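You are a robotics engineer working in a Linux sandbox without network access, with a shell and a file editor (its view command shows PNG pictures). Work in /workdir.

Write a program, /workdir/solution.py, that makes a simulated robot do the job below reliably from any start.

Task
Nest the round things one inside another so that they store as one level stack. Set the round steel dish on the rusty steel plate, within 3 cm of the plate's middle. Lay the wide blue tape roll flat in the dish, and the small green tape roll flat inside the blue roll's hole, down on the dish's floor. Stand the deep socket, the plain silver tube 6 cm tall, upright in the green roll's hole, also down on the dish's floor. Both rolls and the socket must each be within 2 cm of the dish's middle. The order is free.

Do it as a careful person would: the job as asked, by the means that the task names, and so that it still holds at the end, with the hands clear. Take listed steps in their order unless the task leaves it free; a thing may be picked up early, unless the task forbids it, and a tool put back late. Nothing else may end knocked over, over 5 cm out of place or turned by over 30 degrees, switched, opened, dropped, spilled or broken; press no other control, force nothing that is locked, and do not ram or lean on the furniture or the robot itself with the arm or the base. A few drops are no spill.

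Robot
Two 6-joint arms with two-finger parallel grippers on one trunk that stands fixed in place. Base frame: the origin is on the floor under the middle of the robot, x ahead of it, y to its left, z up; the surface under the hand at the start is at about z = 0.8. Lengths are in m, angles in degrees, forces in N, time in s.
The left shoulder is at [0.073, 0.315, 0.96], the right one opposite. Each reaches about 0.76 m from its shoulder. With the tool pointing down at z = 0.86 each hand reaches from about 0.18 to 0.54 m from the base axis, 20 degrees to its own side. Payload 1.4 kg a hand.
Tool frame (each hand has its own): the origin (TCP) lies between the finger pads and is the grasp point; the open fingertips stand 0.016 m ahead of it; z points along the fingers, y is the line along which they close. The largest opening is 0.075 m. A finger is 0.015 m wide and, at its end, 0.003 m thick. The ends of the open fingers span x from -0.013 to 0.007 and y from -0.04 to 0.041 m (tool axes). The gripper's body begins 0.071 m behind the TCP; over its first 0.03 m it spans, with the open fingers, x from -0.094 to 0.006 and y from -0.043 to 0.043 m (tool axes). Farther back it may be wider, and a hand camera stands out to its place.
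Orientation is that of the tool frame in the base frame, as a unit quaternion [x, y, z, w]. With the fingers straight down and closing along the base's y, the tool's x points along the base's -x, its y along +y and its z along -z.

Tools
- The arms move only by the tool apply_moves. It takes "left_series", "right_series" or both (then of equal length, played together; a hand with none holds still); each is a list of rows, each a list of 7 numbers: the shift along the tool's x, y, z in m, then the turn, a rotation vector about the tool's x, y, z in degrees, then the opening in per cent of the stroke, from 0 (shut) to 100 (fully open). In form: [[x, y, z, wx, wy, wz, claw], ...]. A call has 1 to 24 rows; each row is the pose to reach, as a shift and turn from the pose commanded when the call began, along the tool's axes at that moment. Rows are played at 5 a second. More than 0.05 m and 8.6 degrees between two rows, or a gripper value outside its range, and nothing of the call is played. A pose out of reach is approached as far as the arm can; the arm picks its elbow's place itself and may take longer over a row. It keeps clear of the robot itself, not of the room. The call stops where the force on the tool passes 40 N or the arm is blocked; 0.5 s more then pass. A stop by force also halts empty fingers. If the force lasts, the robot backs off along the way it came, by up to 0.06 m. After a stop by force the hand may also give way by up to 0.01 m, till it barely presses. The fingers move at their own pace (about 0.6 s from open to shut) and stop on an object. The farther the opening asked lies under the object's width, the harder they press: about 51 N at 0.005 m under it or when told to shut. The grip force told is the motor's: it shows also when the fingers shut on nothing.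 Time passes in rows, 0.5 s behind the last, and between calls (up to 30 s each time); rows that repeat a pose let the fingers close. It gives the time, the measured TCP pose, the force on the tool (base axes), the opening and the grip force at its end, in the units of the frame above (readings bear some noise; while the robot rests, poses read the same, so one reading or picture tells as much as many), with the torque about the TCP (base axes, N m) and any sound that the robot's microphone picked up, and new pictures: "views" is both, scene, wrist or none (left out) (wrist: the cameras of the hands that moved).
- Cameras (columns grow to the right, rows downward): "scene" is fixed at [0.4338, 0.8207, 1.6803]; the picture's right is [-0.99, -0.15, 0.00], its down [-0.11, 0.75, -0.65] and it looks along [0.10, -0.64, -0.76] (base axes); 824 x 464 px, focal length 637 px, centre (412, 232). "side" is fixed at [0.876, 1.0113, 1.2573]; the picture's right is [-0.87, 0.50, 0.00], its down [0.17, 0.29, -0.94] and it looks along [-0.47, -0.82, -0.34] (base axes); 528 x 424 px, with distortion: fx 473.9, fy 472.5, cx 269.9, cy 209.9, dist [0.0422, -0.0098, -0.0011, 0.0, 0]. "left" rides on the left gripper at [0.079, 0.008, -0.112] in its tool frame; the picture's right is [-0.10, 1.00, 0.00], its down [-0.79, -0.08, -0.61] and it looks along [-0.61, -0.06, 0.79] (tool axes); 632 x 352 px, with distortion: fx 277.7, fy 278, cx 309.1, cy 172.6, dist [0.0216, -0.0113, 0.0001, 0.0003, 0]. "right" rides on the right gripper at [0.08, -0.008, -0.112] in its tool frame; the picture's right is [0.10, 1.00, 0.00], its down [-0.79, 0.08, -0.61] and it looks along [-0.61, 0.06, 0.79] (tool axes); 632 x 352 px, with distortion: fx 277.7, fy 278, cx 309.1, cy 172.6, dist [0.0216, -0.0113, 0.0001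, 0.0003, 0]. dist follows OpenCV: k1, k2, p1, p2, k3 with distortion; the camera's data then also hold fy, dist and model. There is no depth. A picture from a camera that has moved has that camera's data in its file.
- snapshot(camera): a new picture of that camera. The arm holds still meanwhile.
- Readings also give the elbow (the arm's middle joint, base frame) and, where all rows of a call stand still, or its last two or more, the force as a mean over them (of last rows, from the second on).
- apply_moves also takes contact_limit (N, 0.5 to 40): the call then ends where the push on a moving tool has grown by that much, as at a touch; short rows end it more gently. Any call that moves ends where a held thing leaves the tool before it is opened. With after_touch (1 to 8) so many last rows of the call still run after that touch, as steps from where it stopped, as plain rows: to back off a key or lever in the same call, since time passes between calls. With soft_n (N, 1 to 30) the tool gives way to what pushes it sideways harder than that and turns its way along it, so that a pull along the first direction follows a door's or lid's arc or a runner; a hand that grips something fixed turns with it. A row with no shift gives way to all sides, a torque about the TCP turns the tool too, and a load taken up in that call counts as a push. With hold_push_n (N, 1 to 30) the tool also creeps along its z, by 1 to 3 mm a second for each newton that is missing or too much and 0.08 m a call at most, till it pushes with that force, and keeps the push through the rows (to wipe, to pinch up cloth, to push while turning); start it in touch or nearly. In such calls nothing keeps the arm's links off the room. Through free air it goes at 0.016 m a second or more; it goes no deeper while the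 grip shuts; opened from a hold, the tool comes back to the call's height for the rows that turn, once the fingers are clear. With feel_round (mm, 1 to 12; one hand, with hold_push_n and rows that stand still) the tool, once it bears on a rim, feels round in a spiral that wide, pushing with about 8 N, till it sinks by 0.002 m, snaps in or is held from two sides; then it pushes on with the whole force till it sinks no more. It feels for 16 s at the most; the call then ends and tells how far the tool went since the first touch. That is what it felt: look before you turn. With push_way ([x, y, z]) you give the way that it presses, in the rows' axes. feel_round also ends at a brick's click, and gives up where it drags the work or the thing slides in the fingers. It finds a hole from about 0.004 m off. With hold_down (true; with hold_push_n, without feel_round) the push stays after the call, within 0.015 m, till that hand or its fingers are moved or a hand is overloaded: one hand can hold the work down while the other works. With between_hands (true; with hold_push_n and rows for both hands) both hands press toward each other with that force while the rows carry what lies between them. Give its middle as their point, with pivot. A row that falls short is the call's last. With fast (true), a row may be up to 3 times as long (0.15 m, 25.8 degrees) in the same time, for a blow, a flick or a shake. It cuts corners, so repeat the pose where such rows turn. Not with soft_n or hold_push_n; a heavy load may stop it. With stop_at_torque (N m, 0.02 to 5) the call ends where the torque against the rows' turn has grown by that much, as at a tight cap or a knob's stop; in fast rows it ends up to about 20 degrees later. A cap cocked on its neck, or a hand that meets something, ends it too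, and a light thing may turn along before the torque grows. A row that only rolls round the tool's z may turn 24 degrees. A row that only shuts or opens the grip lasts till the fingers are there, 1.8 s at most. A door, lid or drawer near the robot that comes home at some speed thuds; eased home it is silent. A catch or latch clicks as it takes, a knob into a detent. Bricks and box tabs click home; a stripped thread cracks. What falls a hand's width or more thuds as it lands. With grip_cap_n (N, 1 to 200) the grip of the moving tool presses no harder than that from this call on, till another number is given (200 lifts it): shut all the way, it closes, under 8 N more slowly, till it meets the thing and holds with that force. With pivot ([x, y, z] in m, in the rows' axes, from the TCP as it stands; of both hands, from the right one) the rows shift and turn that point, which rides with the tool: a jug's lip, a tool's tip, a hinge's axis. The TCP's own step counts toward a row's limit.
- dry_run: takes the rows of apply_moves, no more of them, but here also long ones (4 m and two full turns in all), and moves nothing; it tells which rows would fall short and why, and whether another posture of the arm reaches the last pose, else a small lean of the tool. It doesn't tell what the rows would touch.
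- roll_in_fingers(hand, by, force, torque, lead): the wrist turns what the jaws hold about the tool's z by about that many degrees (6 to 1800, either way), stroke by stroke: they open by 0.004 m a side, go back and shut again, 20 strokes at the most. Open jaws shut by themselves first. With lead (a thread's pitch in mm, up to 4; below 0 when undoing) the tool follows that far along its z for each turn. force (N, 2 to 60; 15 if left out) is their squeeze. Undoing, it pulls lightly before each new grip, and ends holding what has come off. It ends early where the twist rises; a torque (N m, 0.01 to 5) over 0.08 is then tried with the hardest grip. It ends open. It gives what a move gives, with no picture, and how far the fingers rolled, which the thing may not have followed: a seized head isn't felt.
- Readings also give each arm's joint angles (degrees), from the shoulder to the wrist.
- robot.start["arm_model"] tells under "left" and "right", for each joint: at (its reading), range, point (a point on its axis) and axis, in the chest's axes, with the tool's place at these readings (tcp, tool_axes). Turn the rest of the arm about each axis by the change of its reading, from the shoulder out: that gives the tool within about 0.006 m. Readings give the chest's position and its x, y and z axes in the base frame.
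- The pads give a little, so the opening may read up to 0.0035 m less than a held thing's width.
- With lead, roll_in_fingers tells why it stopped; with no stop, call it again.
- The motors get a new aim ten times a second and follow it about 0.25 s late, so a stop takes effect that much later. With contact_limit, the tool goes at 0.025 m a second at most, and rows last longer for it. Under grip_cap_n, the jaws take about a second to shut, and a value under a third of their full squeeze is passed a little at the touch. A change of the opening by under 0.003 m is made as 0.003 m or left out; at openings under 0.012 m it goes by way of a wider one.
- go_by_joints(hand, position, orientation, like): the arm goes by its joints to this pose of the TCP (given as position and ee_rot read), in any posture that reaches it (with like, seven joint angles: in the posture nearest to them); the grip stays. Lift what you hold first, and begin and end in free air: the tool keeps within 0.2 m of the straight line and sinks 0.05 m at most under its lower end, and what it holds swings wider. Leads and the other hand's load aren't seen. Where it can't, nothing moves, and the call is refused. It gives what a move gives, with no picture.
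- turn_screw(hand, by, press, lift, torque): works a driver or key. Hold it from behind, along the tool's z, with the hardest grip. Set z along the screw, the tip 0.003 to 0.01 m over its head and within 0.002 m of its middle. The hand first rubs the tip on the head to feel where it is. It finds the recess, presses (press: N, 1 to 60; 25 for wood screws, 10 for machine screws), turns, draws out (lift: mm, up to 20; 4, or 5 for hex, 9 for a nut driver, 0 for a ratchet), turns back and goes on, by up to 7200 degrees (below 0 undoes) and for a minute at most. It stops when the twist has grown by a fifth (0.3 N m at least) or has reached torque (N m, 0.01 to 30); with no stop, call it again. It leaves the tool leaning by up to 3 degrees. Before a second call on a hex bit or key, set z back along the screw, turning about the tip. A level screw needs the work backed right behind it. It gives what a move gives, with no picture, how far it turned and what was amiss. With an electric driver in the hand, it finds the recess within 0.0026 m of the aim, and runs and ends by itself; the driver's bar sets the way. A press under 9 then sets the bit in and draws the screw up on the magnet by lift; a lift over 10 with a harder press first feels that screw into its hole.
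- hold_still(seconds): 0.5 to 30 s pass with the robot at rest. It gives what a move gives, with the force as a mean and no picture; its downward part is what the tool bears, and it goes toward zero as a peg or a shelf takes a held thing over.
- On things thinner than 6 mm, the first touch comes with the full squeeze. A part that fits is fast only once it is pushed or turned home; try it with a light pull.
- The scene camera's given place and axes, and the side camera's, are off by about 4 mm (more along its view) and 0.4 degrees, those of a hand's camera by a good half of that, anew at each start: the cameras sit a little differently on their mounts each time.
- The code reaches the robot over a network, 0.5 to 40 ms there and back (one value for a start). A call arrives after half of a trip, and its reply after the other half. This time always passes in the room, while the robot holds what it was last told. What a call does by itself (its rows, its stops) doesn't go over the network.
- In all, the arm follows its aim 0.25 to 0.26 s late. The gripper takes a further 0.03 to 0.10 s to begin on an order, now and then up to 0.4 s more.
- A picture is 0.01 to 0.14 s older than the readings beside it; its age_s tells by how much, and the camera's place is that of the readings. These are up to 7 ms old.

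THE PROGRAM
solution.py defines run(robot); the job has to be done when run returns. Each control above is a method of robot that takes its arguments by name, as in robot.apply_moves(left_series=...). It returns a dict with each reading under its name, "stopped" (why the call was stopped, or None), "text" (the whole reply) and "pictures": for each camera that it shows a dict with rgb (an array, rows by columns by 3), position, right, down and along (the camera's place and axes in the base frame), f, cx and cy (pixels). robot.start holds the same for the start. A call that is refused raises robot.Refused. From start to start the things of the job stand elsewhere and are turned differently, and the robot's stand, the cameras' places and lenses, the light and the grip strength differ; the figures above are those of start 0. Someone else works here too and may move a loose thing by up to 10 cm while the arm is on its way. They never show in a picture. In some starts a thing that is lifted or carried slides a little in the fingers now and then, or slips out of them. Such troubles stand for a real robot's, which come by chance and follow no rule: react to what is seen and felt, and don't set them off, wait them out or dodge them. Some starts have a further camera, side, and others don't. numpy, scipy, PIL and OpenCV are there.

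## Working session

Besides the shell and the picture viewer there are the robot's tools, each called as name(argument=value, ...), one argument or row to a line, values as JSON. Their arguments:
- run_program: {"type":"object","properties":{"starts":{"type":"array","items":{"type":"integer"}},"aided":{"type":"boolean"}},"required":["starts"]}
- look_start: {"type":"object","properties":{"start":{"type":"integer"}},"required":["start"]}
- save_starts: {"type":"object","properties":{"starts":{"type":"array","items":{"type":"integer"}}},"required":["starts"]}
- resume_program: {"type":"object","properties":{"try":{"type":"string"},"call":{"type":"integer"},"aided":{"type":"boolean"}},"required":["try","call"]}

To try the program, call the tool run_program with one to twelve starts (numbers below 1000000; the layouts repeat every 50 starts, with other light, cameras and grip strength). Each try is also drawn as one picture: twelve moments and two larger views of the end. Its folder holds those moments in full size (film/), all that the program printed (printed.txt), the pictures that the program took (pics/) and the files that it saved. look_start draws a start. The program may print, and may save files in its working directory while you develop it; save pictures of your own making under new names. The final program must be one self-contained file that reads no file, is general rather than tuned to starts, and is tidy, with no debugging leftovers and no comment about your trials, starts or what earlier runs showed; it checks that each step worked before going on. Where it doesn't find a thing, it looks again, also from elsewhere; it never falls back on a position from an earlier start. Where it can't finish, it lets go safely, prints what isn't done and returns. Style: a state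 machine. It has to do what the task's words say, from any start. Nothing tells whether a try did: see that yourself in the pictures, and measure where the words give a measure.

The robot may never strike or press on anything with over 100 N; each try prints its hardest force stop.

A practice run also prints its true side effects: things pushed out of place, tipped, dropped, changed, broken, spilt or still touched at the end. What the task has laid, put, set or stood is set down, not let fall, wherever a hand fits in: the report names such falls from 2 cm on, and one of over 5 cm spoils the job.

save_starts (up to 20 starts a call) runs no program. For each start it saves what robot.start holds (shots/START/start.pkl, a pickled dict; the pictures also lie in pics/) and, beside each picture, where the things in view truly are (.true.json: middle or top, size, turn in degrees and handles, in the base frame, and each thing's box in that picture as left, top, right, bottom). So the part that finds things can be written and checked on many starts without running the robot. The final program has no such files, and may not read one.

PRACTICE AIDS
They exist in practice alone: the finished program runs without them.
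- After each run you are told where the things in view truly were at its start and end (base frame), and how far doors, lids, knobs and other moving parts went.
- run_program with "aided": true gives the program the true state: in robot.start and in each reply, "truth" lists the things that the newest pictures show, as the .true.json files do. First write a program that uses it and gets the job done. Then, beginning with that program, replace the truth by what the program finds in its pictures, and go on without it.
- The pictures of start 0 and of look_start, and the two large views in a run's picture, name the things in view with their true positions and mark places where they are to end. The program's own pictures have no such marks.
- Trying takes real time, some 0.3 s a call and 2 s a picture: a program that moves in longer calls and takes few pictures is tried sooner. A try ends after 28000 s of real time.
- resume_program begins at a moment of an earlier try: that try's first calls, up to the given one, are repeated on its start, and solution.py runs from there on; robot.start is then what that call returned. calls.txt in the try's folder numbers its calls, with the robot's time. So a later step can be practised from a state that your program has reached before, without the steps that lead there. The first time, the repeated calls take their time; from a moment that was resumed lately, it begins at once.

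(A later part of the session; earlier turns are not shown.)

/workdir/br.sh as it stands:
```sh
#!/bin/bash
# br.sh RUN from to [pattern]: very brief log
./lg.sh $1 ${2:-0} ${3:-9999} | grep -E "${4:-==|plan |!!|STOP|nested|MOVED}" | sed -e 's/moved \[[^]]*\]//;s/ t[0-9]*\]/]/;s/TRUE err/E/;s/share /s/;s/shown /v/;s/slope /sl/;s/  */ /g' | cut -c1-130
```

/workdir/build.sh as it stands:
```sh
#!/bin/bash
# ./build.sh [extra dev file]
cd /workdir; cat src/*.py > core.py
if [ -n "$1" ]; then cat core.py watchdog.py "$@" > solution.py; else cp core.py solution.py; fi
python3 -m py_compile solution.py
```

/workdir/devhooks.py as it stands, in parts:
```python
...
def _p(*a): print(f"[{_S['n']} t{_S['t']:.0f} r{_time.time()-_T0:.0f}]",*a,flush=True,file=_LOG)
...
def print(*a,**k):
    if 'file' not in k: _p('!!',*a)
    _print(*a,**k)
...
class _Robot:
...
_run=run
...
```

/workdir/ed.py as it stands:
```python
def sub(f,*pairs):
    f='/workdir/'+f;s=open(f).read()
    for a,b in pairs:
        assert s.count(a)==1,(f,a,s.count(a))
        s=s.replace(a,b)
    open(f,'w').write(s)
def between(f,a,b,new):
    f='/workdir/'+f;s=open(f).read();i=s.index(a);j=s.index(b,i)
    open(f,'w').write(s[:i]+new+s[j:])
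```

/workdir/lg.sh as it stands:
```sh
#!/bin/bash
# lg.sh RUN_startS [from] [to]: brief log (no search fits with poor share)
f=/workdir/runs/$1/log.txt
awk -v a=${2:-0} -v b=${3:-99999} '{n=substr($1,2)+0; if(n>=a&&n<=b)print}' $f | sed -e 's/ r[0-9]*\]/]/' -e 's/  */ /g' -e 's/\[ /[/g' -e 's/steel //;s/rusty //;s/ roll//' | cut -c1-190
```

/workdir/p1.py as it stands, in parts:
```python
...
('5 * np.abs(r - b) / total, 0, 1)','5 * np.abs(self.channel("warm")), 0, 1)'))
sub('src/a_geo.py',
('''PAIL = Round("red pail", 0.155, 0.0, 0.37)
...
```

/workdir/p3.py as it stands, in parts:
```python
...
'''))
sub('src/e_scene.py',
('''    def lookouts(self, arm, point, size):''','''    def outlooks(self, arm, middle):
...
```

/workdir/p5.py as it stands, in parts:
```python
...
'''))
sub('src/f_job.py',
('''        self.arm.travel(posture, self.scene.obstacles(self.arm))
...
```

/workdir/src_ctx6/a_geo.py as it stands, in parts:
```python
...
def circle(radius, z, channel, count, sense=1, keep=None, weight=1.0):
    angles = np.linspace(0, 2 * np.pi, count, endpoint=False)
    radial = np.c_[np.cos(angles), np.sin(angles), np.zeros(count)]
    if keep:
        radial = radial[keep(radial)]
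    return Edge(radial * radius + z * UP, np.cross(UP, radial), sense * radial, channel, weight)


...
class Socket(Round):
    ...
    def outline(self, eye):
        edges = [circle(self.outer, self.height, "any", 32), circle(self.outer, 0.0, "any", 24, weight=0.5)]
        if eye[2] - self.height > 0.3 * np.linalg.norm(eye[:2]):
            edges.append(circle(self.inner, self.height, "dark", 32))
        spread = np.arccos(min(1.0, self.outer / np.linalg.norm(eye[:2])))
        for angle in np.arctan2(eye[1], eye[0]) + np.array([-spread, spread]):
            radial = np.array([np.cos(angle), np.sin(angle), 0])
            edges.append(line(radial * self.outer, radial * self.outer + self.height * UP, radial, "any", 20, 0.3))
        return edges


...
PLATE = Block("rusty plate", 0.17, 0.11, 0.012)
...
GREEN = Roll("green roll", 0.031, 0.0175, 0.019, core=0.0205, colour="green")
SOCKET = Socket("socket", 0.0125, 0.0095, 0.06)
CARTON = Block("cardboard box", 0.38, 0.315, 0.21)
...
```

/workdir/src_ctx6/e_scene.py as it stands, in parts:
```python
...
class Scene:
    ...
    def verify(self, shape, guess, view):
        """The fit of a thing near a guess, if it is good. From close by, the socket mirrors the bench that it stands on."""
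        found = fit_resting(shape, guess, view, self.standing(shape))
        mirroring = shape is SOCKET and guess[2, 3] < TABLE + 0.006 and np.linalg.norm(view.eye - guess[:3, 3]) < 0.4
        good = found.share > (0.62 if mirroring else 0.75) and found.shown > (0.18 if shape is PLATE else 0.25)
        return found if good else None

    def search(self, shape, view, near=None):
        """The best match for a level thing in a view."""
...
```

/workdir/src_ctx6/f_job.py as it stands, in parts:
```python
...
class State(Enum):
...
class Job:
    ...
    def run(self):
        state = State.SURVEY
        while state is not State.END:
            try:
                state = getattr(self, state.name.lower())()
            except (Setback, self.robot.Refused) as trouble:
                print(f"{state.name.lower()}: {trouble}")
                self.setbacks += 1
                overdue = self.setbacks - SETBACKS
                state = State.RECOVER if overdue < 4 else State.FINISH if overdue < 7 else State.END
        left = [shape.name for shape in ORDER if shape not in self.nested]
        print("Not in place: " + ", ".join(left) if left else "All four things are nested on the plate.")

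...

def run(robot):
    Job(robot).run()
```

```bash
cd /workdir && python3 - <<'E'
from ed import *
sub('src/a_geo.py',
("""        edges = [circle(self.outer, self.height, "any", 32), circle(self.outer, 0.0, "any", 24, weight=0.5)]
""","""        edges = [circle(self.outer - 0.0005, self.height, "any", 32), circle(self.outer, 0.0, "any", 24, weight=0.5)]
"""),("0.0125, 0.0095, 0.06)","0.0125, 0.009, 0.06)"))
sub('src/e_scene.py',
("""found.shown > (0.18 if shape is PLATE else 0.25)
""","""found.shown > {PLATE: 0.18, SOCKET: 0.5}.get(shape, 0.25)
"""))
E
./build.sh devhooks.py; ls runs/021_start79/ runs/021_start79/pics | head -20; for d in runs/0[12][1-9]_*; do ls $d/pics 2>/dev/null | grep -q side || echo -n "$(basename $d) "; done; echo; python3 - <<'E'
import glob,re
for f in sorted(glob.glob('/workdir/runs/0*/log.txt')):
    r=f.split('/')[-2]
    if int(r[:3])<11 or r[:3] in('015','022'): continue
    st='';o=[];lastdrag=-99;laststop=-99
    for l in open(f):
        n=int(l[1:].split()[0]) if l[0]=='[' and l[1].isdigit() else 0
        m=re.search(r'== (.*)',l)
        if m:
            st=m.group(1).strip()
        if 'DRAG' in st: lastdrag=n
        if 'STOP' in l: laststop=n
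        m=re.search(r'MOVED (.*?) \[(.*?)\] \[(.*?)\]',l)
        if m and n>lastdrag+6 and n>laststop+10:
            import numpy as np
            a,b=(np.array(x.split(),float) for x in m.groups()[1:])
            if a[2]<900 and abs(a[2]-b[2])<25 and np.linalg.norm(a-b)<130: o.append('%s@%d(%s) %.0f'%(m.group(1).split()[-1] if 'roll' not in m.group(1) else m.group(1).split()[0],n,st,np.linalg.norm(a-b)))
    if o: print(r,o)
E
```

```text
runs/021_start79/:
calls.txt
film
film.png
fits.pkl
log.txt
pics
play.pkl
printed.txt
solution.py

runs/021_start79/pics:
000_left.json
000_left.png
000_right.json
000_right.png
000_scene.json
000_scene.png
000_side.json
000_side.png

012_start0 ['dish@22(SURVEY) 59']
012_start3 ['blue@11(SURVEY) 70']
013_start5 ['blue@177(GRASP steel dish) 24', 'green@177(GRASP steel dish) 25', 'blue@260(GRASP steel dish) 23', 'green@260(GRASP steel dish) 24', 'blue@277(PLACE steel dish) 24', 'green@277(PLACE steel dish) 24', 'blue@322(GRASP steel dish) 24', 'green@322(GRASP steel dish) 25']
014_start16 ['plate@16(SURVEY) 81']
014_start31 ['dish@26(SURVEY) 89']
014_start9 ['socket@216(PLACE socket) 22']
016_start88 ['blue@12(SURVEY) 66']
017_start69 ['blue@111(GRASP blue roll) 76']
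017_start72 ['plate@36(SURVEY) 70']
019_start111 ['blue@15(SURVEY) 70']
019_start114 ['dish@27(SURVEY) 66']
019_start121 ['blue@14(SURVEY) 74']
019_start127 ['dish@32(SURVEY) 83']
021_start85 ['dish@34(SURVEY) 59']
021_start86 ['green@81(GRASP green roll) 80']
021_start89 ['green@83(GRASP green roll) 70']
```

```bash
cd /workdir && python3 - <<'E'
from ed import *
sub('src/f_job.py',
("""            except (Setback, self.robot.Refused) as trouble:
""","""            except Exception as trouble:    # a setback or a refused call; whatever it is, the hand has to be freed
"""))
sub('devhooks.py',("""def run(robot):
    try: _run(_Robot(robot))
""","""def _loud(name):
    f=getattr(Job,name)
    def g(s):
        try: return f(s)
        except Setback: raise
        except Exception: print('CRASH',_tb.format_exc());raise
    setattr(Job,name,g)
for _st in State:
    if _st is not State.END: _loud(_st.name.lower())
def run(robot):
    if int(robot.start['pictures']['scene']['f']*1000)%3: robot.start['pictures'].pop('side',None);_p('!! NOSIDE')
    try: _run(_Robot(robot))
"""))
E
./build.sh devhooks.py
```

```text
(no output)
```

run_program(
  starts=[5,9,25,0,107,72,130,131,152,153,166,174],
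  aided=true,
)

```text
start 5: the program ran to its end; ended at 448 s after 229 calls; force stops 0; side effects: none; picture: runs/023_start5/film.png
truly, at the start (base frame, m): steel parts dish middle [0.47, 0.282, 0.821], turned 149.0 degrees; steel plate middle [0.501, -0.087, 0.806], turned -160.0 degrees; masking tape middle [0.515, -0.269, 0.812], turned -164.0 degrees; insulating tape middle [0.762, 0.118, 0.809], turned -134.0 degrees; deep socket middle [0.718, 0.015, 0.994], turned -90.0 degrees; drift punch middle [0.675, -0.228, 0.976], turned -70.0 degrees; ball bearing race middle [0.66, -0.168, 0.97], turned -90.0 degrees; rusty 11 mm combination wrench middle [0.718, -0.245, 0.968], turned -2.0 degrees; 9 mm combination wrench middle [0.713, -0.215, 0.968], turned -10.0 degrees; red pail middle [0.674, -0.5, 0.98], turned -90.0 degrees; rusty 11 mm combination wrench middle [0.653, -0.048, 0.968], turned -88.0 degrees; steel case lid middle [0.717, -0.118, 0.961], turned to -0.0 degrees (shut 0.0, open 100.0); spark plug box middle [0.757, -0.229, 0.986], turned -60.0 degrees; 3/8 in combination wrench middle [0.67, -0.049, 0.975], turned -76.0 degrees; 10 mm combination wrench middle [0.685, -0.039, 0.968], turned -94.0 degrees; rivet tin middle [0.72, -0.05, 0.982], turned -82.0 degrees
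truly, at the end (base frame, m): steel parts dish middle [0.504, -0.09, 0.833], turned 133.0 degrees; steel plate middle [0.501, -0.087, 0.806], turned -160.0 degrees; masking tape middle [0.504, -0.087, 0.838], turned -140.0 degrees; insulating tape middle [0.507, -0.093, 0.835], turned -164.0 degrees; deep socket middle [0.509, -0.096, 0.856], turned -99.0 degrees; red pail middle [0.674, -0.5, 0.98], turned -90.0 degrees
truly, parts that move: steel case lid turns from 0 (shut) to 100 (open) degrees: -0 at the start, -0 to -0 on the way, -0 at the end; pail handle turns from 0 (shut) to 237 (open) degrees: -0 at the start, -0 to -0 on the way, -0 at the end
drag: the left arm is held back
All four things are nested on the plate.

start 9: the program ran to its end; ended at 323 s after 183 calls; force stops 0; side effects: none; picture: runs/023_start9/film.png
truly, at the start (base frame, m): steel parts dish middle [0.383, 0.392, 0.821], turned 66.0 degrees; steel plate middle [0.369, 0.129, 0.806], turned -166.0 degrees; masking tape middle [0.38, -0.054, 0.812], turned -122.0 degrees; insulating tape middle [0.749, 0.251, 0.809], turned 145.0 degrees; deep socket middle [0.668, 0.165, 0.994], turned -90.0 degrees; rusty 11 mm combination wrench middle [0.603, 0.102, 0.968], turned -88.0 degrees; 3/8 in combination wrench middle [0.62, 0.101, 0.975], turned -76.0 degrees; 10 mm combination wrench middle [0.635, 0.111, 0.968], turned -94.0 degrees; red pail middle [0.624, -0.35, 0.98], turned -90.0 degrees; rivet tin middle [0.67, 0.1, 0.982], turned -82.0 degrees; screw jack middle [0.665, -0.428, 0.921], turned -90.0 degrees; steel case lid middle [0.667, 0.032, 0.961], turned to -0.0 degrees (shut 0.0, open 100.0); ball bearing race middle [0.61, -0.018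, 0.97], turned -90.0 degrees; drift punch middle [0.625, -0.078, 0.976], turned -70.0 degrees; rusty 11 mm combination wrench middle [0.668, -0.095, 0.968], turned -2.0 degrees; perforated steel strip middle [0.702, -0.391, 1.027], turned -92.0 degrees
truly, at the end (base frame, m): steel parts dish middle [0.368, 0.128, 0.833], turned 31.0 degrees; steel plate middle [0.369, 0.129, 0.806], turned -166.0 degrees; masking tape middle [0.368, 0.125, 0.838], turned -102.0 degrees; insulating tape middle [0.372, 0.131, 0.835], turned 113.0 degrees; deep socket middle [0.372, 0.134, 0.856], turned -99.0 degrees; pail handle middle [0.578, -0.481, 1.023], turned to -0.0 degrees (shut 0.0, open 237.0); red pail middle [0.624, -0.35, 0.98], turned -90.0 degrees; screw jack middle [0.665, -0.428, 0.921], turned -90.0 degrees; perforated steel strip middle [0.702, -0.391, 1.027], turned -92.0 degrees
truly, parts that move: steel case lid turns from 0 (shut) to 100 (open) degrees: -0 at the start, -0 to -0 on the way, -0 at the end; pail handle turns from 0 (shut) to 237 (open) degrees: -0 at the start, -0 to -0 on the way, -0 at the end
All four things are nested on the plate.

start 25: the program ran to its end; ended at 401 s after 222 calls; force stops 0; side effects: none; picture: runs/023_start25/film.png
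truly, at the start (base frame, m): steel parts dish middle [0.386, 0.338, 0.821], turned 10.0 degrees; steel plate middle [0.445, 0.031, 0.806], turned 100.0 degrees; masking tape middle [0.292, -0.106, 0.812], turned 163.0 degrees; insulating tape middle [0.545, 0.375, 0.809], turned -99.0 degrees; deep socket middle [0.618, 0.115, 0.994], turned -90.0 degrees; drift punch middle [0.575, -0.128, 0.976], turned -70.0 degrees; ball bearing race middle [0.56, -0.068, 0.97], turned -90.0 degrees; bit brace middle [0.608, -0.365, 0.963], turned 32.0 degrees; rusty 11 mm combination wrench middle [0.618, -0.145, 0.968], turned -2.0 degrees; 9 mm combination wrench middle [0.613, -0.115, 0.968], turned -10.0 degrees; red pail middle [0.574, -0.4, 0.98], turned -90.0 degrees; spark plug box middle [0.657, -0.129, 0.986], turned -60.0 degrees; rusty 11 mm combination wrench middle [0.553, 0.052, 0.968], turned -88.0 degrees; 10 mm combination wrench middle [0.585, 0.061, 0.968], turned -94.0 degrees; 3/8 in combination wrench middle [0.57, 0.051, 0.975], turned -76.0 degrees; steel case lid middle [0.617, -0.018, 0.961], turned to -0.0 degrees (shut 0.0, open 100.0)
truly, at the end (base frame, m): steel parts dish middle [0.452, 0.032, 0.833], turned -47.0 degrees; steel plate middle [0.445, 0.031, 0.806], turned 100.0 degrees; masking tape middle [0.451, 0.03, 0.838], turned -171.0 degrees; insulating tape middle [0.456, 0.035, 0.835], turned -104.0 degrees; deep socket middle [0.456, 0.034, 0.856], turned -67.0 degrees; pail handle middle [0.528, -0.531, 1.023], turned to -0.0 degrees (shut 0.0, open 237.0); red pail middle [0.574, -0.4, 0.98], turned -90.0 degrees; bit brace middle [0.608, -0.365, 0.963], turned 32.0 degrees; perforated steel strip middle [0.652, -0.441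, 1.027], turned -92.0 degrees; drift punch middle [0.575, -0.128, 0.976], turned -70.0 degrees; flat file middle [0.684, -0.366, 0.998], turned -92.0 degrees
truly, parts that move: steel case lid turns from 0 (shut) to 100 (open) degrees: -0 at the start, -0 to -0 on the way, -0 at the end; pail handle turns from 0 (shut) to 237 (open) degrees: -0 at the start, -0 to -0 on the way, -0 at the end
place: the steel dish cannot be set down as it is held
place: the steel dish cannot be set down as it is held
All four things are nested on the plate.

start 0: the program ran to its end; ended at 442 s after 236 calls; force stops 0; side effects: none; picture: runs/023_start0/film.png
truly, at the start (base frame, m): steel parts dish middle [0.593, 0.346, 0.821], turned -159.0 degrees; steel plate middle [0.568, -0.032, 0.806], turned 57.0 degrees; masking tape middle [0.469, -0.299, 0.812], turned -59.0 degrees; insulating tape middle [0.755, 0.196, 0.809], turned -165.0 degrees; deep socket middle [0.768, 0.065, 0.994], turned -90.0 degrees; drift punch middle [0.725, -0.178, 0.976], turned -70.0 degrees; red pail middle [0.724, -0.45, 0.98], turned -90.0 degrees; ball bearing race middle [0.71, -0.118, 0.97], turned -90.0 degrees; rusty 11 mm combination wrench middle [0.768, -0.195, 0.968], turned -2.0 degrees; 9 mm combination wrench middle [0.763, -0.165, 0.968], turned -10.0 degrees; pail handle middle [0.678, -0.581, 1.023], turned to -0.0 degrees (shut 0.0, open 237.0); rusty 11 mm combination wrench middle [0.703, 0.002, 0.968], turned -88.0 degrees; spark plug box middle [0.807, -0.179, 0.986], turned -60.0 degrees; steel case lid middle [0.767, -0.068, 0.961], turned to -0.0 degrees (shut 0.0, open 100.0); 3/8 in combination wrench middle [0.72, 0.001, 0.975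], turned -76.0 degrees
truly, at the end (base frame, m): steel parts dish middle [0.57, -0.032, 0.833], turned 151.0 degrees; steel plate middle [0.568, -0.032, 0.806], turned 57.0 degrees; masking tape middle [0.57, -0.036, 0.838], turned -41.0 degrees; insulating tape middle [0.569, -0.032, 0.835], turned 164.0 degrees; deep socket middle [0.574, -0.03, 0.856], turned -88.0 degrees
truly, parts that move: pail handle turns from 0 (shut) to 237 (open) degrees: -0 at the start, -0 to -0 on the way, -0 at the end; steel case lid turns from 0 (shut) to 100 (open) degrees: -0 at the start, -0 to -0 on the way, -0 at the end
grasp: the left arm stopped: stopped in row 8 (left hand): the held thing left the tool; the commanded pose is now the measured one
All four things are nested on the plate.

start 107: the program ran to its end; ended at 381 s after 201 calls; force stops 0; side effects: none; picture: runs/023_start107/film.png
truly, at the start (base frame, m): steel parts dish middle [0.517, 0.34, 0.821], turned -37.0 degrees; steel plate middle [0.43, 0.022, 0.806], turned 51.0 degrees; masking tape middle [0.369, -0.195, 0.812], turned 35.0 degrees; insulating tape middle [0.733, 0.239, 0.809], turned 71.0 degrees; deep socket middle [0.668, 0.065, 0.994], turned -90.0 degrees; drift punch middle [0.625, -0.178, 0.976], turned -70.0 degrees; red pail middle [0.624, -0.45, 0.98], turned -90.0 degrees; ball bearing race middle [0.61, -0.118, 0.97], turned -90.0 degrees; rusty 11 mm combination wrench middle [0.668, -0.195, 0.968], turned -2.0 degrees; 9 mm combination wrench middle [0.663, -0.165, 0.968], turned -10.0 degrees; steel tool case middle [0.667, -0.068, 0.881], turned -90.0 degrees; spark plug box middle [0.707, -0.179, 0.986], turned -60.0 degrees;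 rusty 11 mm combination wrench middle [0.603, 0.002, 0.968], turned -88.0 degrees; steel case lid middle [0.667, -0.068, 0.961], turned to -0.0 degrees (shut 0.0, open 100.0); 3/8 in combination wrench middle [0.62, 0.001, 0.975], turned -76.0 degrees
truly, at the end (base frame, m): steel parts dish middle [0.429, 0.019, 0.833], turned -94.0 degrees; steel plate middle [0.43, 0.022, 0.806], turned 51.0 degrees; masking tape middle [0.428, 0.021, 0.838], turned 67.0 degrees; insulating tape middle [0.431, 0.017, 0.835], turned 41.0 degrees; deep socket middle [0.433, 0.016, 0.856], turned -103.0 degrees; red pail middle [0.624, -0.45, 0.98], turned -90.0 degrees; drift punch middle [0.625, -0.178, 0.976], turned -70.0 degrees
truly, parts that move: steel case lid turns from 0 (shut) to 100 (open) degrees: -0 at the start, -0 to -0 on the way, -0 at the end; pail handle turns from 0 (shut) to 237 (open) degrees: -0 at the start, -0 to -0 on the way, -0 at the end
All four things are nested on the plate.

start 72: the program ran to its end; ended at 628 s after 335 calls; force stops 0; side effects: none; picture: runs/023_start72/film.png
truly, at the start (base frame, m): steel parts dish middle [0.476, 0.327, 0.821], turned 171.0 degrees; steel plate middle [0.317, 0.083, 0.806], turned -128.0 degrees; masking tape middle [0.418, -0.224, 0.812], turned -89.0 degrees; insulating tape middle [0.699, 0.182, 0.809], turned 108.0 degrees; deep socket middle [0.618, 0.065, 0.994], turned -90.0 degrees; drift punch middle [0.575, -0.178, 0.976], turned -70.0 degrees; red pail middle [0.574, -0.45, 0.98], turned -90.0 degrees; ball bearing race middle [0.56, -0.118, 0.97], turned -90.0 degrees; rusty 11 mm combination wrench middle [0.618, -0.195, 0.968], turned -2.0 degrees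; 9 mm combination wrench middle [0.613, -0.165, 0.968], turned -10.0 degrees; spark plug box middle [0.657, -0.179, 0.986], turned -60.0 degrees; steel case lid middle [0.617, -0.068, 0.961], turned to -0.0 degrees (shut 0.0, open 100.0); rusty 11 mm combination wrench middle [0.553, 0.002, 0.968], turned -88.0 degrees; 3/8 in combination wrench middle [0.57, 0.001, 0.975], turned -76.0 degrees; perforated steel strip middle [0.652, -0.491, 1.027], turned -92.0 degrees; 10 mm combination wrench middle [0.585, 0.011, 0.968], turned -94.0 degrees
truly, at the end (base frame, m): steel parts dish middle [0.319, 0.081, 0.833], turned 122.0 degrees; steel plate middle [0.317, 0.083, 0.806], turned -128.0 degrees; masking tape middle [0.317, 0.082, 0.838], turned -39.0 degrees; insulating tape middle [0.319, 0.079, 0.835], turned 69.0 degrees; deep socket middle [0.319, 0.081, 0.856], turned 24.0 degrees; red pail middle [0.574, -0.45, 0.98], turned -90.0 degrees; drift punch middle [0.575, -0.178, 0.976], turned -70.0 degrees; perforated steel strip middle [0.652, -0.491, 1.027], turned -92.0 degrees; rusty 11 mm combination wrench middle [0.618, -0.195, 0.968], turned -2.0 degrees; ball bearing race middle [0.56, -0.118, 0.97], turned -90.0 degrees; 9 mm combination wrench middle [0.613, -0.165, 0.968], turned -10.0 degrees; flat file middle [0.684, -0.416, 0.998], turned -92.0 degrees
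truly, parts that move: steel case lid turns from 0 (shut) to 100 (open) degrees: -0 at the start, -0 to -0 on the way, -0 at the end; pail handle turns from 0 (shut) to 237 (open) degrees: -0 at the start, -0 to -0 on the way, -0 at the end
grasp: the left arm stopped: stopped in row 7 (left hand): the held thing left the tool; the commanded pose is now the measured one
grasp: the left arm stopped: stopped in row 8 (left hand): the held thing left the tool; the commanded pose is now the measured one
grasp: the fingers closed to 0.0 m, not on the socket
All four things are nested on the plate.

start 130: the program ran to its end; ended at 570 s after 323 calls; force stops 1, the hardest at 40 N; side effects: none; picture: runs/023_start130/film.png
truly, at the start (base frame, m): steel parts dish middle [0.406, 0.355, 0.821], turned 118.0 degrees; steel plate middle [0.434, -0.048, 0.806], turned -61.0 degrees; masking tape middle [0.379, -0.241, 0.812], turned 63.0 degrees; insulating tape middle [0.591, 0.138, 0.809], turned 96.0 degrees; deep socket middle [0.668, 0.065, 0.994], turned -90.0 degrees; drift punch middle [0.625, -0.178, 0.976], turned -70.0 degrees; red pail middle [0.624, -0.45, 0.98], turned -90.0 degrees; ball bearing race middle [0.61, -0.118, 0.97], turned -90.0 degrees; rusty 11 mm combination wrench middle [0.603, 0.002, 0.968], turned -88.0 degrees; 3/8 in combination wrench middle [0.62, 0.001, 0.975], turned -76.0 degrees; 10 mm combination wrench middle [0.635, 0.011, 0.968], turned -94.0 degrees; rusty 11 mm combination wrench middle [0.668, -0.195, 0.968], turned -2.0 degrees; 9 mm combination wrench middle [0.663, -0.165, 0.968], turned -10.0 degrees; rivet tin middle [0.67, 0.0, 0.982], turned -82.0 degrees; spark plug box middle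 [0.707, -0.179, 0.986], turned -60.0 degrees; steel case lid middle [0.667, -0.068, 0.961], turned to -0.0 degrees (shut 0.0, open 100.0)
truly, at the end (base frame, m): steel parts dish middle [0.437, -0.049, 0.833], turned 80.0 degrees; steel plate middle [0.434, -0.048, 0.806], turned -61.0 degrees; masking tape middle [0.436, -0.049, 0.838], turned 95.0 degrees; insulating tape middle [0.439, -0.052, 0.835], turned 83.0 degrees; deep socket middle [0.442, -0.055, 0.856], turned -116.0 degrees; red pail middle [0.624, -0.45, 0.98], turned -90.0 degrees; drift punch middle [0.638, -0.185, 0.976], turned -70.0 degrees
truly, parts that move: steel case lid turns from 0 (shut) to 100 (open) degrees: -0 at the start, -0 to -0 on the way, -0 at the end; pail handle turns from 0 (shut) to 237 (open) degrees: -0 at the start, -0 to -0 on the way, -0 at the end
grasp: the left arm stopped: stopped in row 6 (left hand): the force on the tool passed its limit at 40 N (the readings are from after the stop); the commanded pose is now the measured one
grasp: the fingers do not get round the green roll
recover: the left arm is held back
grasp: the fingers do not get round the green roll
grasp: the fingers do not get round the green roll
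grasp: the left arm stopped: stopped in row 7 (left hand): the held thing left the tool; the commanded pose is now the measured one
All four things are nested on the plate.

start 131: the program ran to its end; ended at 342 s after 193 calls; force stops 0; side effects: none; picture: runs/023_start131/film.png
truly, at the start (base frame, m): steel parts dish middle [0.447, 0.164, 0.821], turned -177.0 degrees; steel plate middle [0.4, -0.012, 0.806], turned 177.0 degrees; masking tape middle [0.411, -0.166, 0.812], turned 117.0 degrees; insulating tape middle [0.768, 0.29, 0.809], turned 79.0 degrees; deep socket middle [0.718, 0.115, 0.994], turned -90.0 degrees; red pail middle [0.674, -0.4, 0.98], turned -90.0 degrees; drift punch middle [0.675, -0.128, 0.976], turned -70.0 degrees; pail handle middle [0.628, -0.531, 1.023], turned to -0.0 degrees (shut 0.0, open 237.0); ball bearing race middle [0.66, -0.068, 0.97], turned -90.0 degrees; screw jack middle [0.715, -0.478, 0.921], turned -90.0 degrees; rusty 11 mm combination wrench middle [0.718, -0.145, 0.968], turned -2.0 degrees; rusty 11 mm combination wrench middle [0.653, 0.052, 0.968], turned -88.0 degrees; 9 mm combination wrench middle [0.713, -0.115, 0.968], turned -10.0 degrees; 3/8 in combination wrench middle [0.67, 0.051, 0.975], turned -76.0 degrees; 10 mm combination wrench middle [0.685, 0.061, 0.968], turned -94.0 degrees; perforated steel strip middle [0.752, -0.441, 1.027], turned -92.0 degrees
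truly, at the end (base frame, m): steel parts dish middle [0.401, -0.015, 0.833], turned 160.0 degrees; steel plate middle [0.4, -0.012, 0.806], turned 177.0 degrees; masking tape middle [0.401, -0.017, 0.838], turned 137.0 degrees; insulating tape middle [0.401, -0.014, 0.835], turned 35.0 degrees; deep socket middle [0.4, -0.014, 0.856], turned -112.0 degrees; pail handle middle [0.628, -0.531, 1.023], turned to -0.0 degrees (shut 0.0, open 237.0); red pail middle [0.674, -0.4, 0.98], turned -90.0 degrees
truly, parts that move: pail handle turns from 0 (shut) to 237 (open) degrees: -0 at the start, -0 to -0 on the way, -0 at the end; steel case lid turns from 0 (shut) to 100 (open) degrees: -0 at the start, -0 to -0 on the way, -0 at the end
All four things are nested on the plate.

start 152: the program ran to its end; ended at 351 s after 197 calls; force stops 0; side effects: none; picture: runs/023_start152/film.png
truly, at the start (base frame, m): steel parts dish middle [0.544, 0.235, 0.821], turned 49.0 degrees; steel plate middle [0.362, -0.054, 0.806], turned -145.0 degrees; masking tape middle [0.42, -0.22, 0.812], turned -90.0 degrees; insulating tape middle [0.752, 0.242, 0.809], turned -57.0 degrees; deep socket middle [0.668, 0.065, 0.994], turned -90.0 degrees; drift punch middle [0.625, -0.178, 0.976], turned -70.0 degrees; red pail middle [0.624, -0.45, 0.98], turned -90.0 degrees; ball bearing race middle [0.61, -0.118, 0.97], turned -90.0 degrees; rusty 11 mm combination wrench middle [0.603, 0.002, 0.968], turned -88.0 degrees; 3/8 in combination wrench middle [0.62, 0.001, 0.975], turned -76.0 degrees; 10 mm combination wrench middle [0.635, 0.011, 0.968], turned -94.0 degrees; rusty 11 mm combination wrench middle [0.668, -0.195, 0.968], turned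 -2.0 degrees; 9 mm combination wrench middle [0.663, -0.165, 0.968], turned -10.0 degrees; rivet tin middle [0.67, 0.0, 0.982], turned -82.0 degrees; screw jack middle [0.665, -0.528, 0.921], turned -90.0 degrees; steel tool case middle [0.667, -0.068, 0.881], turned -90.0 degrees
truly, at the end (base frame, m): steel parts dish middle [0.361, -0.054, 0.833], turned 7.0 degrees; steel plate middle [0.362, -0.054, 0.806], turned -145.0 degrees; masking tape middle [0.359, -0.053, 0.838], turned -59.0 degrees; insulating tape middle [0.362, -0.056, 0.835], turned -104.0 degrees; deep socket middle [0.362, -0.057, 0.856], turned -118.0 degrees; red pail middle [0.624, -0.45, 0.98], turned -90.0 degrees; screw jack middle [0.665, -0.528, 0.921], turned -90.0 degrees; drift punch middle [0.625, -0.178, 0.976], turned -70.0 degrees
truly, parts that move: steel case lid turns from 0 (shut) to 100 (open) degrees: -0 at the start, -0 to -0 on the way, -0 at the end
All four things are nested on the plate.

start 153: the program ran to its end; ended at 334 s after 184 calls; force stops 0; side effects: none; picture: runs/023_start153/film.png
truly, at the start (base frame, m): steel parts dish middle [0.425, 0.348, 0.821], turned -172.0 degrees; steel plate middle [0.449, 0.07, 0.806], turned -164.0 degrees; masking tape middle [0.423, -0.152, 0.812], turned 152.0 degrees; insulating tape middle [0.669, 0.226, 0.809], turned -59.0 degrees; deep socket middle [0.718, 0.115, 0.994], turned -90.0 degrees; red pail middle [0.674, -0.4, 0.98], turned -90.0 degrees; drift punch middle [0.675, -0.128, 0.976], turned -70.0 degrees; ball bearing race middle [0.66, -0.068, 0.97], turned -90.0 degrees; rusty 11 mm combination wrench middle [0.718, -0.145, 0.968], turned -2.0 degrees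; rusty 11 mm combination wrench middle [0.653, 0.052, 0.968], turned -88.0 degrees; 9 mm combination wrench middle [0.713, -0.115, 0.968], turned -10.0 degrees; 3/8 in combination wrench middle [0.67, 0.051, 0.975], turned -76.0 degrees; 10 mm combination wrench middle [0.685, 0.061, 0.968], turned -94.0 degrees; spark plug box middle [0.757, -0.129, 0.986], turned -60.0 degrees; rivet tin middle [0.72, 0.05, 0.982], turned -82.0 degrees; steel tool case middle [0.717, -0.018, 0.881], turned -90.0 degrees
truly, at the end (base frame, m): steel parts dish middle [0.449, 0.069, 0.833], turned 152.0 degrees; steel plate middle [0.449, 0.07, 0.806], turned -164.0 degrees; masking tape middle [0.447, 0.07, 0.838], turned -174.0 degrees; insulating tape middle [0.452, 0.066, 0.835], turned -91.0 degrees; deep socket middle [0.451, 0.065, 0.856], turned -100.0 degrees; red pail middle [0.674, -0.4, 0.98], turned -90.0 degrees
truly, parts that move: steel case lid turns from 0 (shut) to 100 (open) degrees: -0 at the start, -0 to -0 on the way, -0 at the end; pail handle turns from 0 (shut) to 237 (open) degrees: -0 at the start, -0 to -0 on the way, -0 at the end
All four things are nested on the plate.

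start 166: the program ran to its end; ended at 346 s after 189 calls; force stops 0; side effects: none; picture: runs/023_start166/film.png
truly, at the start (base frame, m): steel parts dish middle [0.543, 0.251, 0.821], turned 88.0 degrees; steel plate middle [0.486, 0.014, 0.806], turned 44.0 degrees; masking tape middle [0.473, -0.287, 0.812], turned 106.0 degrees; insulating tape middle [0.727, 0.231, 0.809], turned -82.0 degrees; deep socket middle [0.768, 0.065, 0.994], turned -90.0 degrees; drift punch middle [0.725, -0.178, 0.976], turned -70.0 degrees; red pail middle [0.724, -0.45, 0.98], turned -90.0 degrees; ball bearing race middle [0.71, -0.118, 0.97], turned -90.0 degrees; rusty 11 mm combination wrench middle [0.768, -0.195, 0.968], turned -2.0 degrees; 9 mm combination wrench middle [0.763, -0.165, 0.968], turned -10.0 degrees; pail handle middle [0.678, -0.581, 1.023], turned to -0.0 degrees (shut 0.0, open 237.0); rusty 11 mm combination wrench middle [0.703, 0.002, 0.968], turned -88.0 degrees; steel tool case middle [0.767, -0.068, 0.881], turned -90.0 degrees; spark plug box middle [0.807, -0.179, 0.986], turned -60.0 degrees; steel case lid middle [0.767, -0.068, 0.961], turned to -0.0 degrees (shut 0.0, open 100.0); 3/8 in combination wrench middle [0.72, 0.001, 0.975], turned -76.0 degrees
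truly, at the end (base frame, m): steel parts dish middle [0.485, 0.012, 0.833], turned 55.0 degrees; steel plate middle [0.486, 0.014, 0.806], turned 44.0 degrees; masking tape middle [0.483, 0.014, 0.838], turned 149.0 degrees; insulating tape middle [0.488, 0.01, 0.835], turned -114.0 degrees; deep socket middle [0.487, 0.012, 0.856], turned -74.0 degrees
truly, parts that move: pail handle turns from 0 (shut) to 237 (open) degrees: -0 at the start, -0 to -0 on the way, -0 at the end; steel case lid turns from 0 (shut) to 100 (open) degrees: -0 at the start, -0 to -0 on the way, -0 at the end
All four things are nested on the plate.

start 174: the program ran to its end; ended at 402 s after 210 calls; force stops 0; side effects: none; picture: runs/023_start174/film.png
truly, at the start (base frame, m): steel parts dish middle [0.553, 0.333, 0.821], turned 110.0 degrees; steel plate middle [0.488, -0.1, 0.806], turned 108.0 degrees; masking tape middle [0.453, -0.279, 0.812], turned 101.0 degrees; insulating tape middle [0.747, 0.195, 0.809], turned -14.0 degrees; deep socket middle [0.768, 0.065, 0.994], turned -90.0 degrees; red pail middle [0.724, -0.45, 0.98], turned -90.0 degrees; drift punch middle [0.725, -0.178, 0.976], turned -70.0 degrees; ball bearing race middle [0.71, -0.118, 0.97], turned -90.0 degrees; rusty 11 mm combination wrench middle [0.768, -0.195, 0.968], turned -2.0 degrees; 9 mm combination wrench middle [0.763, -0.165, 0.968], turned -10.0 degrees; pail handle middle [0.678, -0.581, 1.023], turned to -0.0 degrees (shut 0.0, open 237.0); spark plug box middle [0.807, -0.179, 0.986], turned -60.0 degrees; rusty 11 mm combination wrench middle [0.703, 0.002, 0.968], turned -88.0 degrees; steel case lid middle [0.767, -0.068, 0.961], turned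 to -0.0 degrees (shut 0.0, open 100.0)
truly, at the end (base frame, m): steel parts dish middle [0.492, -0.104, 0.833], turned 51.0 degrees; steel plate middle [0.488, -0.1, 0.806], turned 108.0 degrees; masking tape middle [0.494, -0.105, 0.838], turned 126.0 degrees; insulating tape middle [0.498, -0.108, 0.835], turned -45.0 degrees; deep socket middle [0.498, -0.106, 0.856], turned -89.0 degrees
truly, parts that move: pail handle turns from 0 (shut) to 237 (open) degrees: -0 at the start, -0 to -0 on the way, -0 at the end; steel case lid turns from 0 (shut) to 100 (open) degrees: -0 at the start, -0 to -0 on the way, -0 at the end
All four things are nested on the plate.
```

```bash
cd /workdir && grep -c NOSIDE runs/023*/log.txt | tr '\n' ' ' | sed 's/runs.023_start//g;s/.log.txt//g'; echo; ./br.sh 023_start130 0 190 "==|plan |!!|STOP|nested|MOVED|furn|cal |green.*at|settled" | awk '{n=substr($1,2)+0; if(n<50&&/cal|furn/||n>=66)print}' | grep -v "seat\|hand" | head -64
```

```text
0:1 107:1 130:1 131:0 152:1 153:1 166:1 174:1 25:1 5:1 72:1 9:1 
[23] cal right views 8 bias [0. -0.1 0.2 0.3 1.7 -0.1] mount [-2.1 -1. 2.6] edge 296
[41] cal left views 8 bias [-0. -0.2 0.1 -1.2 -1.1 5.9] mount [-0.5 0.6 1.5] edge 296
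[41] furniture {'cardboard box': array([786., -63.]), 'plank': array([776., 787.]), 'red pail': array([624., -448.])}
[69] settled [420.5 35.6 897.1] err [-0.2 -0.3 -2. 0.4 -0. -0.1]
[69] == CHECK dish
[71] nested ['dish']
[71] == CHOOSE dish
[71] == PLAN green
[73] fit green [73] at [589.6 136.9 798.8] sl0.2 s0.95 v1.00 E [-1.4 -1.1 -0.7] 0
[73] plan left cost 5.8 tilt 35 spot None q [15.6 50. 73.3 24.4 80.4 -22. ]
[73] == GRASP green
[76] fit green [76] at [591.6 137.4 799. ] sl0.2 s0.99 v1.00 E [0.6 -0.5 -0.5] 0
[84] settled [586.3 141.2 844.7] err [-19.8 -5.7 14.9 -3.3 3.9 -3.2]
[85] == RECOVER green
[87] == CHECK green
[90] nested ['dish']
[90] == CHOOSE green
[90] == PLAN green
[92] fit green [92] at [589.7 136.7 798.9] sl0.1 s0.95 v1.00 E [-1.3 -1.3 -0.6] 0
[92] plan left cost 5.8 tilt 35 spot None q [15.6 50. 73.4 24.3 80.4 -21.8]
[92] == GRASP green
[95] fit green [95] at [591.2 137.4 799.1] sl0.2 s1.00 v1.00 E [0.2 -0.5 -0.4] 0
[103] settled [585.9 141.2 844.7] err [-15.4 -6.6 12.3 -3.1 2.9 -2.7]
[112] settled [585.9 141.2 819.9] err [-11.7 -9.7 15.5 -3.8 2.2 -2.7]
[112] !! grasp: the fingers do not get round the green
[112] == RECOVER green
[115] !! recover: the left arm is held back
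[115] == RECOVER green
[118] == CHECK green
[120] nested ['dish']
[120] == CHOOSE green
[120] == PLAN green
[122] fit green [122] at [591.7 137. 799. ] sl0.1 s0.94 v1.00 E [-1.2 -1. -0.5] 0
[122] plan left cost 5.9 tilt 35 spot None q [15. 51.1 71.1 26.4 77.4 -26.6]
[122] == GRASP green
[125] fit green [125] at [592.8 136.8 799.3] sl0.3 s0.99 v1.00 E [-0.1 -1.2 -0.2] 0
[133] settled [587.9 141. 844.7] err [-6.4 -5.9 6.1 -2.4 1.5 -1.6]
[142] settled [587.9 141. 819.9] err [-3. -8. 13.5 -2.9 0.3 -1.9]
[142] !! grasp: the fingers do not get round the green
[142] == RECOVER green
[145] == CHECK green
[148] nested ['dish']
[148] == CHOOSE green
[148] == PLAN green
[150] fit green [150] at [595.7 136.8 799. ] sl0.2 s0.95 v1.00 E [-1.3 -1.2 -0.5] 0
[150] plan left cost 5.9 tilt 35 spot None q [14.9 52.1 69.3 27.3 77.4 -26.6]
[150] == GRASP green
[153] fit green [153] at [597. 136.8 799.4] sl0.3 s0.98 v1.00 E [-0. -1.1 -0.1] 0
[161] settled [592. 141.1 844.7] err [-7.8 -6.9 3.8 -2.5 1.7 -1.6]
[170] settled [592. 141. 820.] err [-2.7 -10.3 13.5 -3.5 0.2 -2.2]
[170] !! grasp: the fingers do not get round the green
[170] == RECOVER green
[173] == CHECK green
[176] nested ['dish']
[176] == CHOOSE green
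[176] == PLAN green
[178] fit green [178] at [599.1 137.4 798.9] sl0.2 s0.95 v1.00 E [-1.9 -0.6 -0.6] 0
[178] plan left cost 6.1 tilt 35 spot None q [14.2 53.8 65.9 30.3 74.4 -31.5]
[178] == GRASP green
[181] fit green [181] at [599.9 136.8 799.5] sl0.3 s0.98 v1.00 E [-1.1 -1.2 -0. ] 0
[185] settled [595.3 141.5 844.7] err [-2.3 -0. -0.1 -0.2 0.6 -0.1]
[189] settled [595.3 141.4 819.9] err [-0.9 0. -0.3 0. -0.1 -0.4]
```

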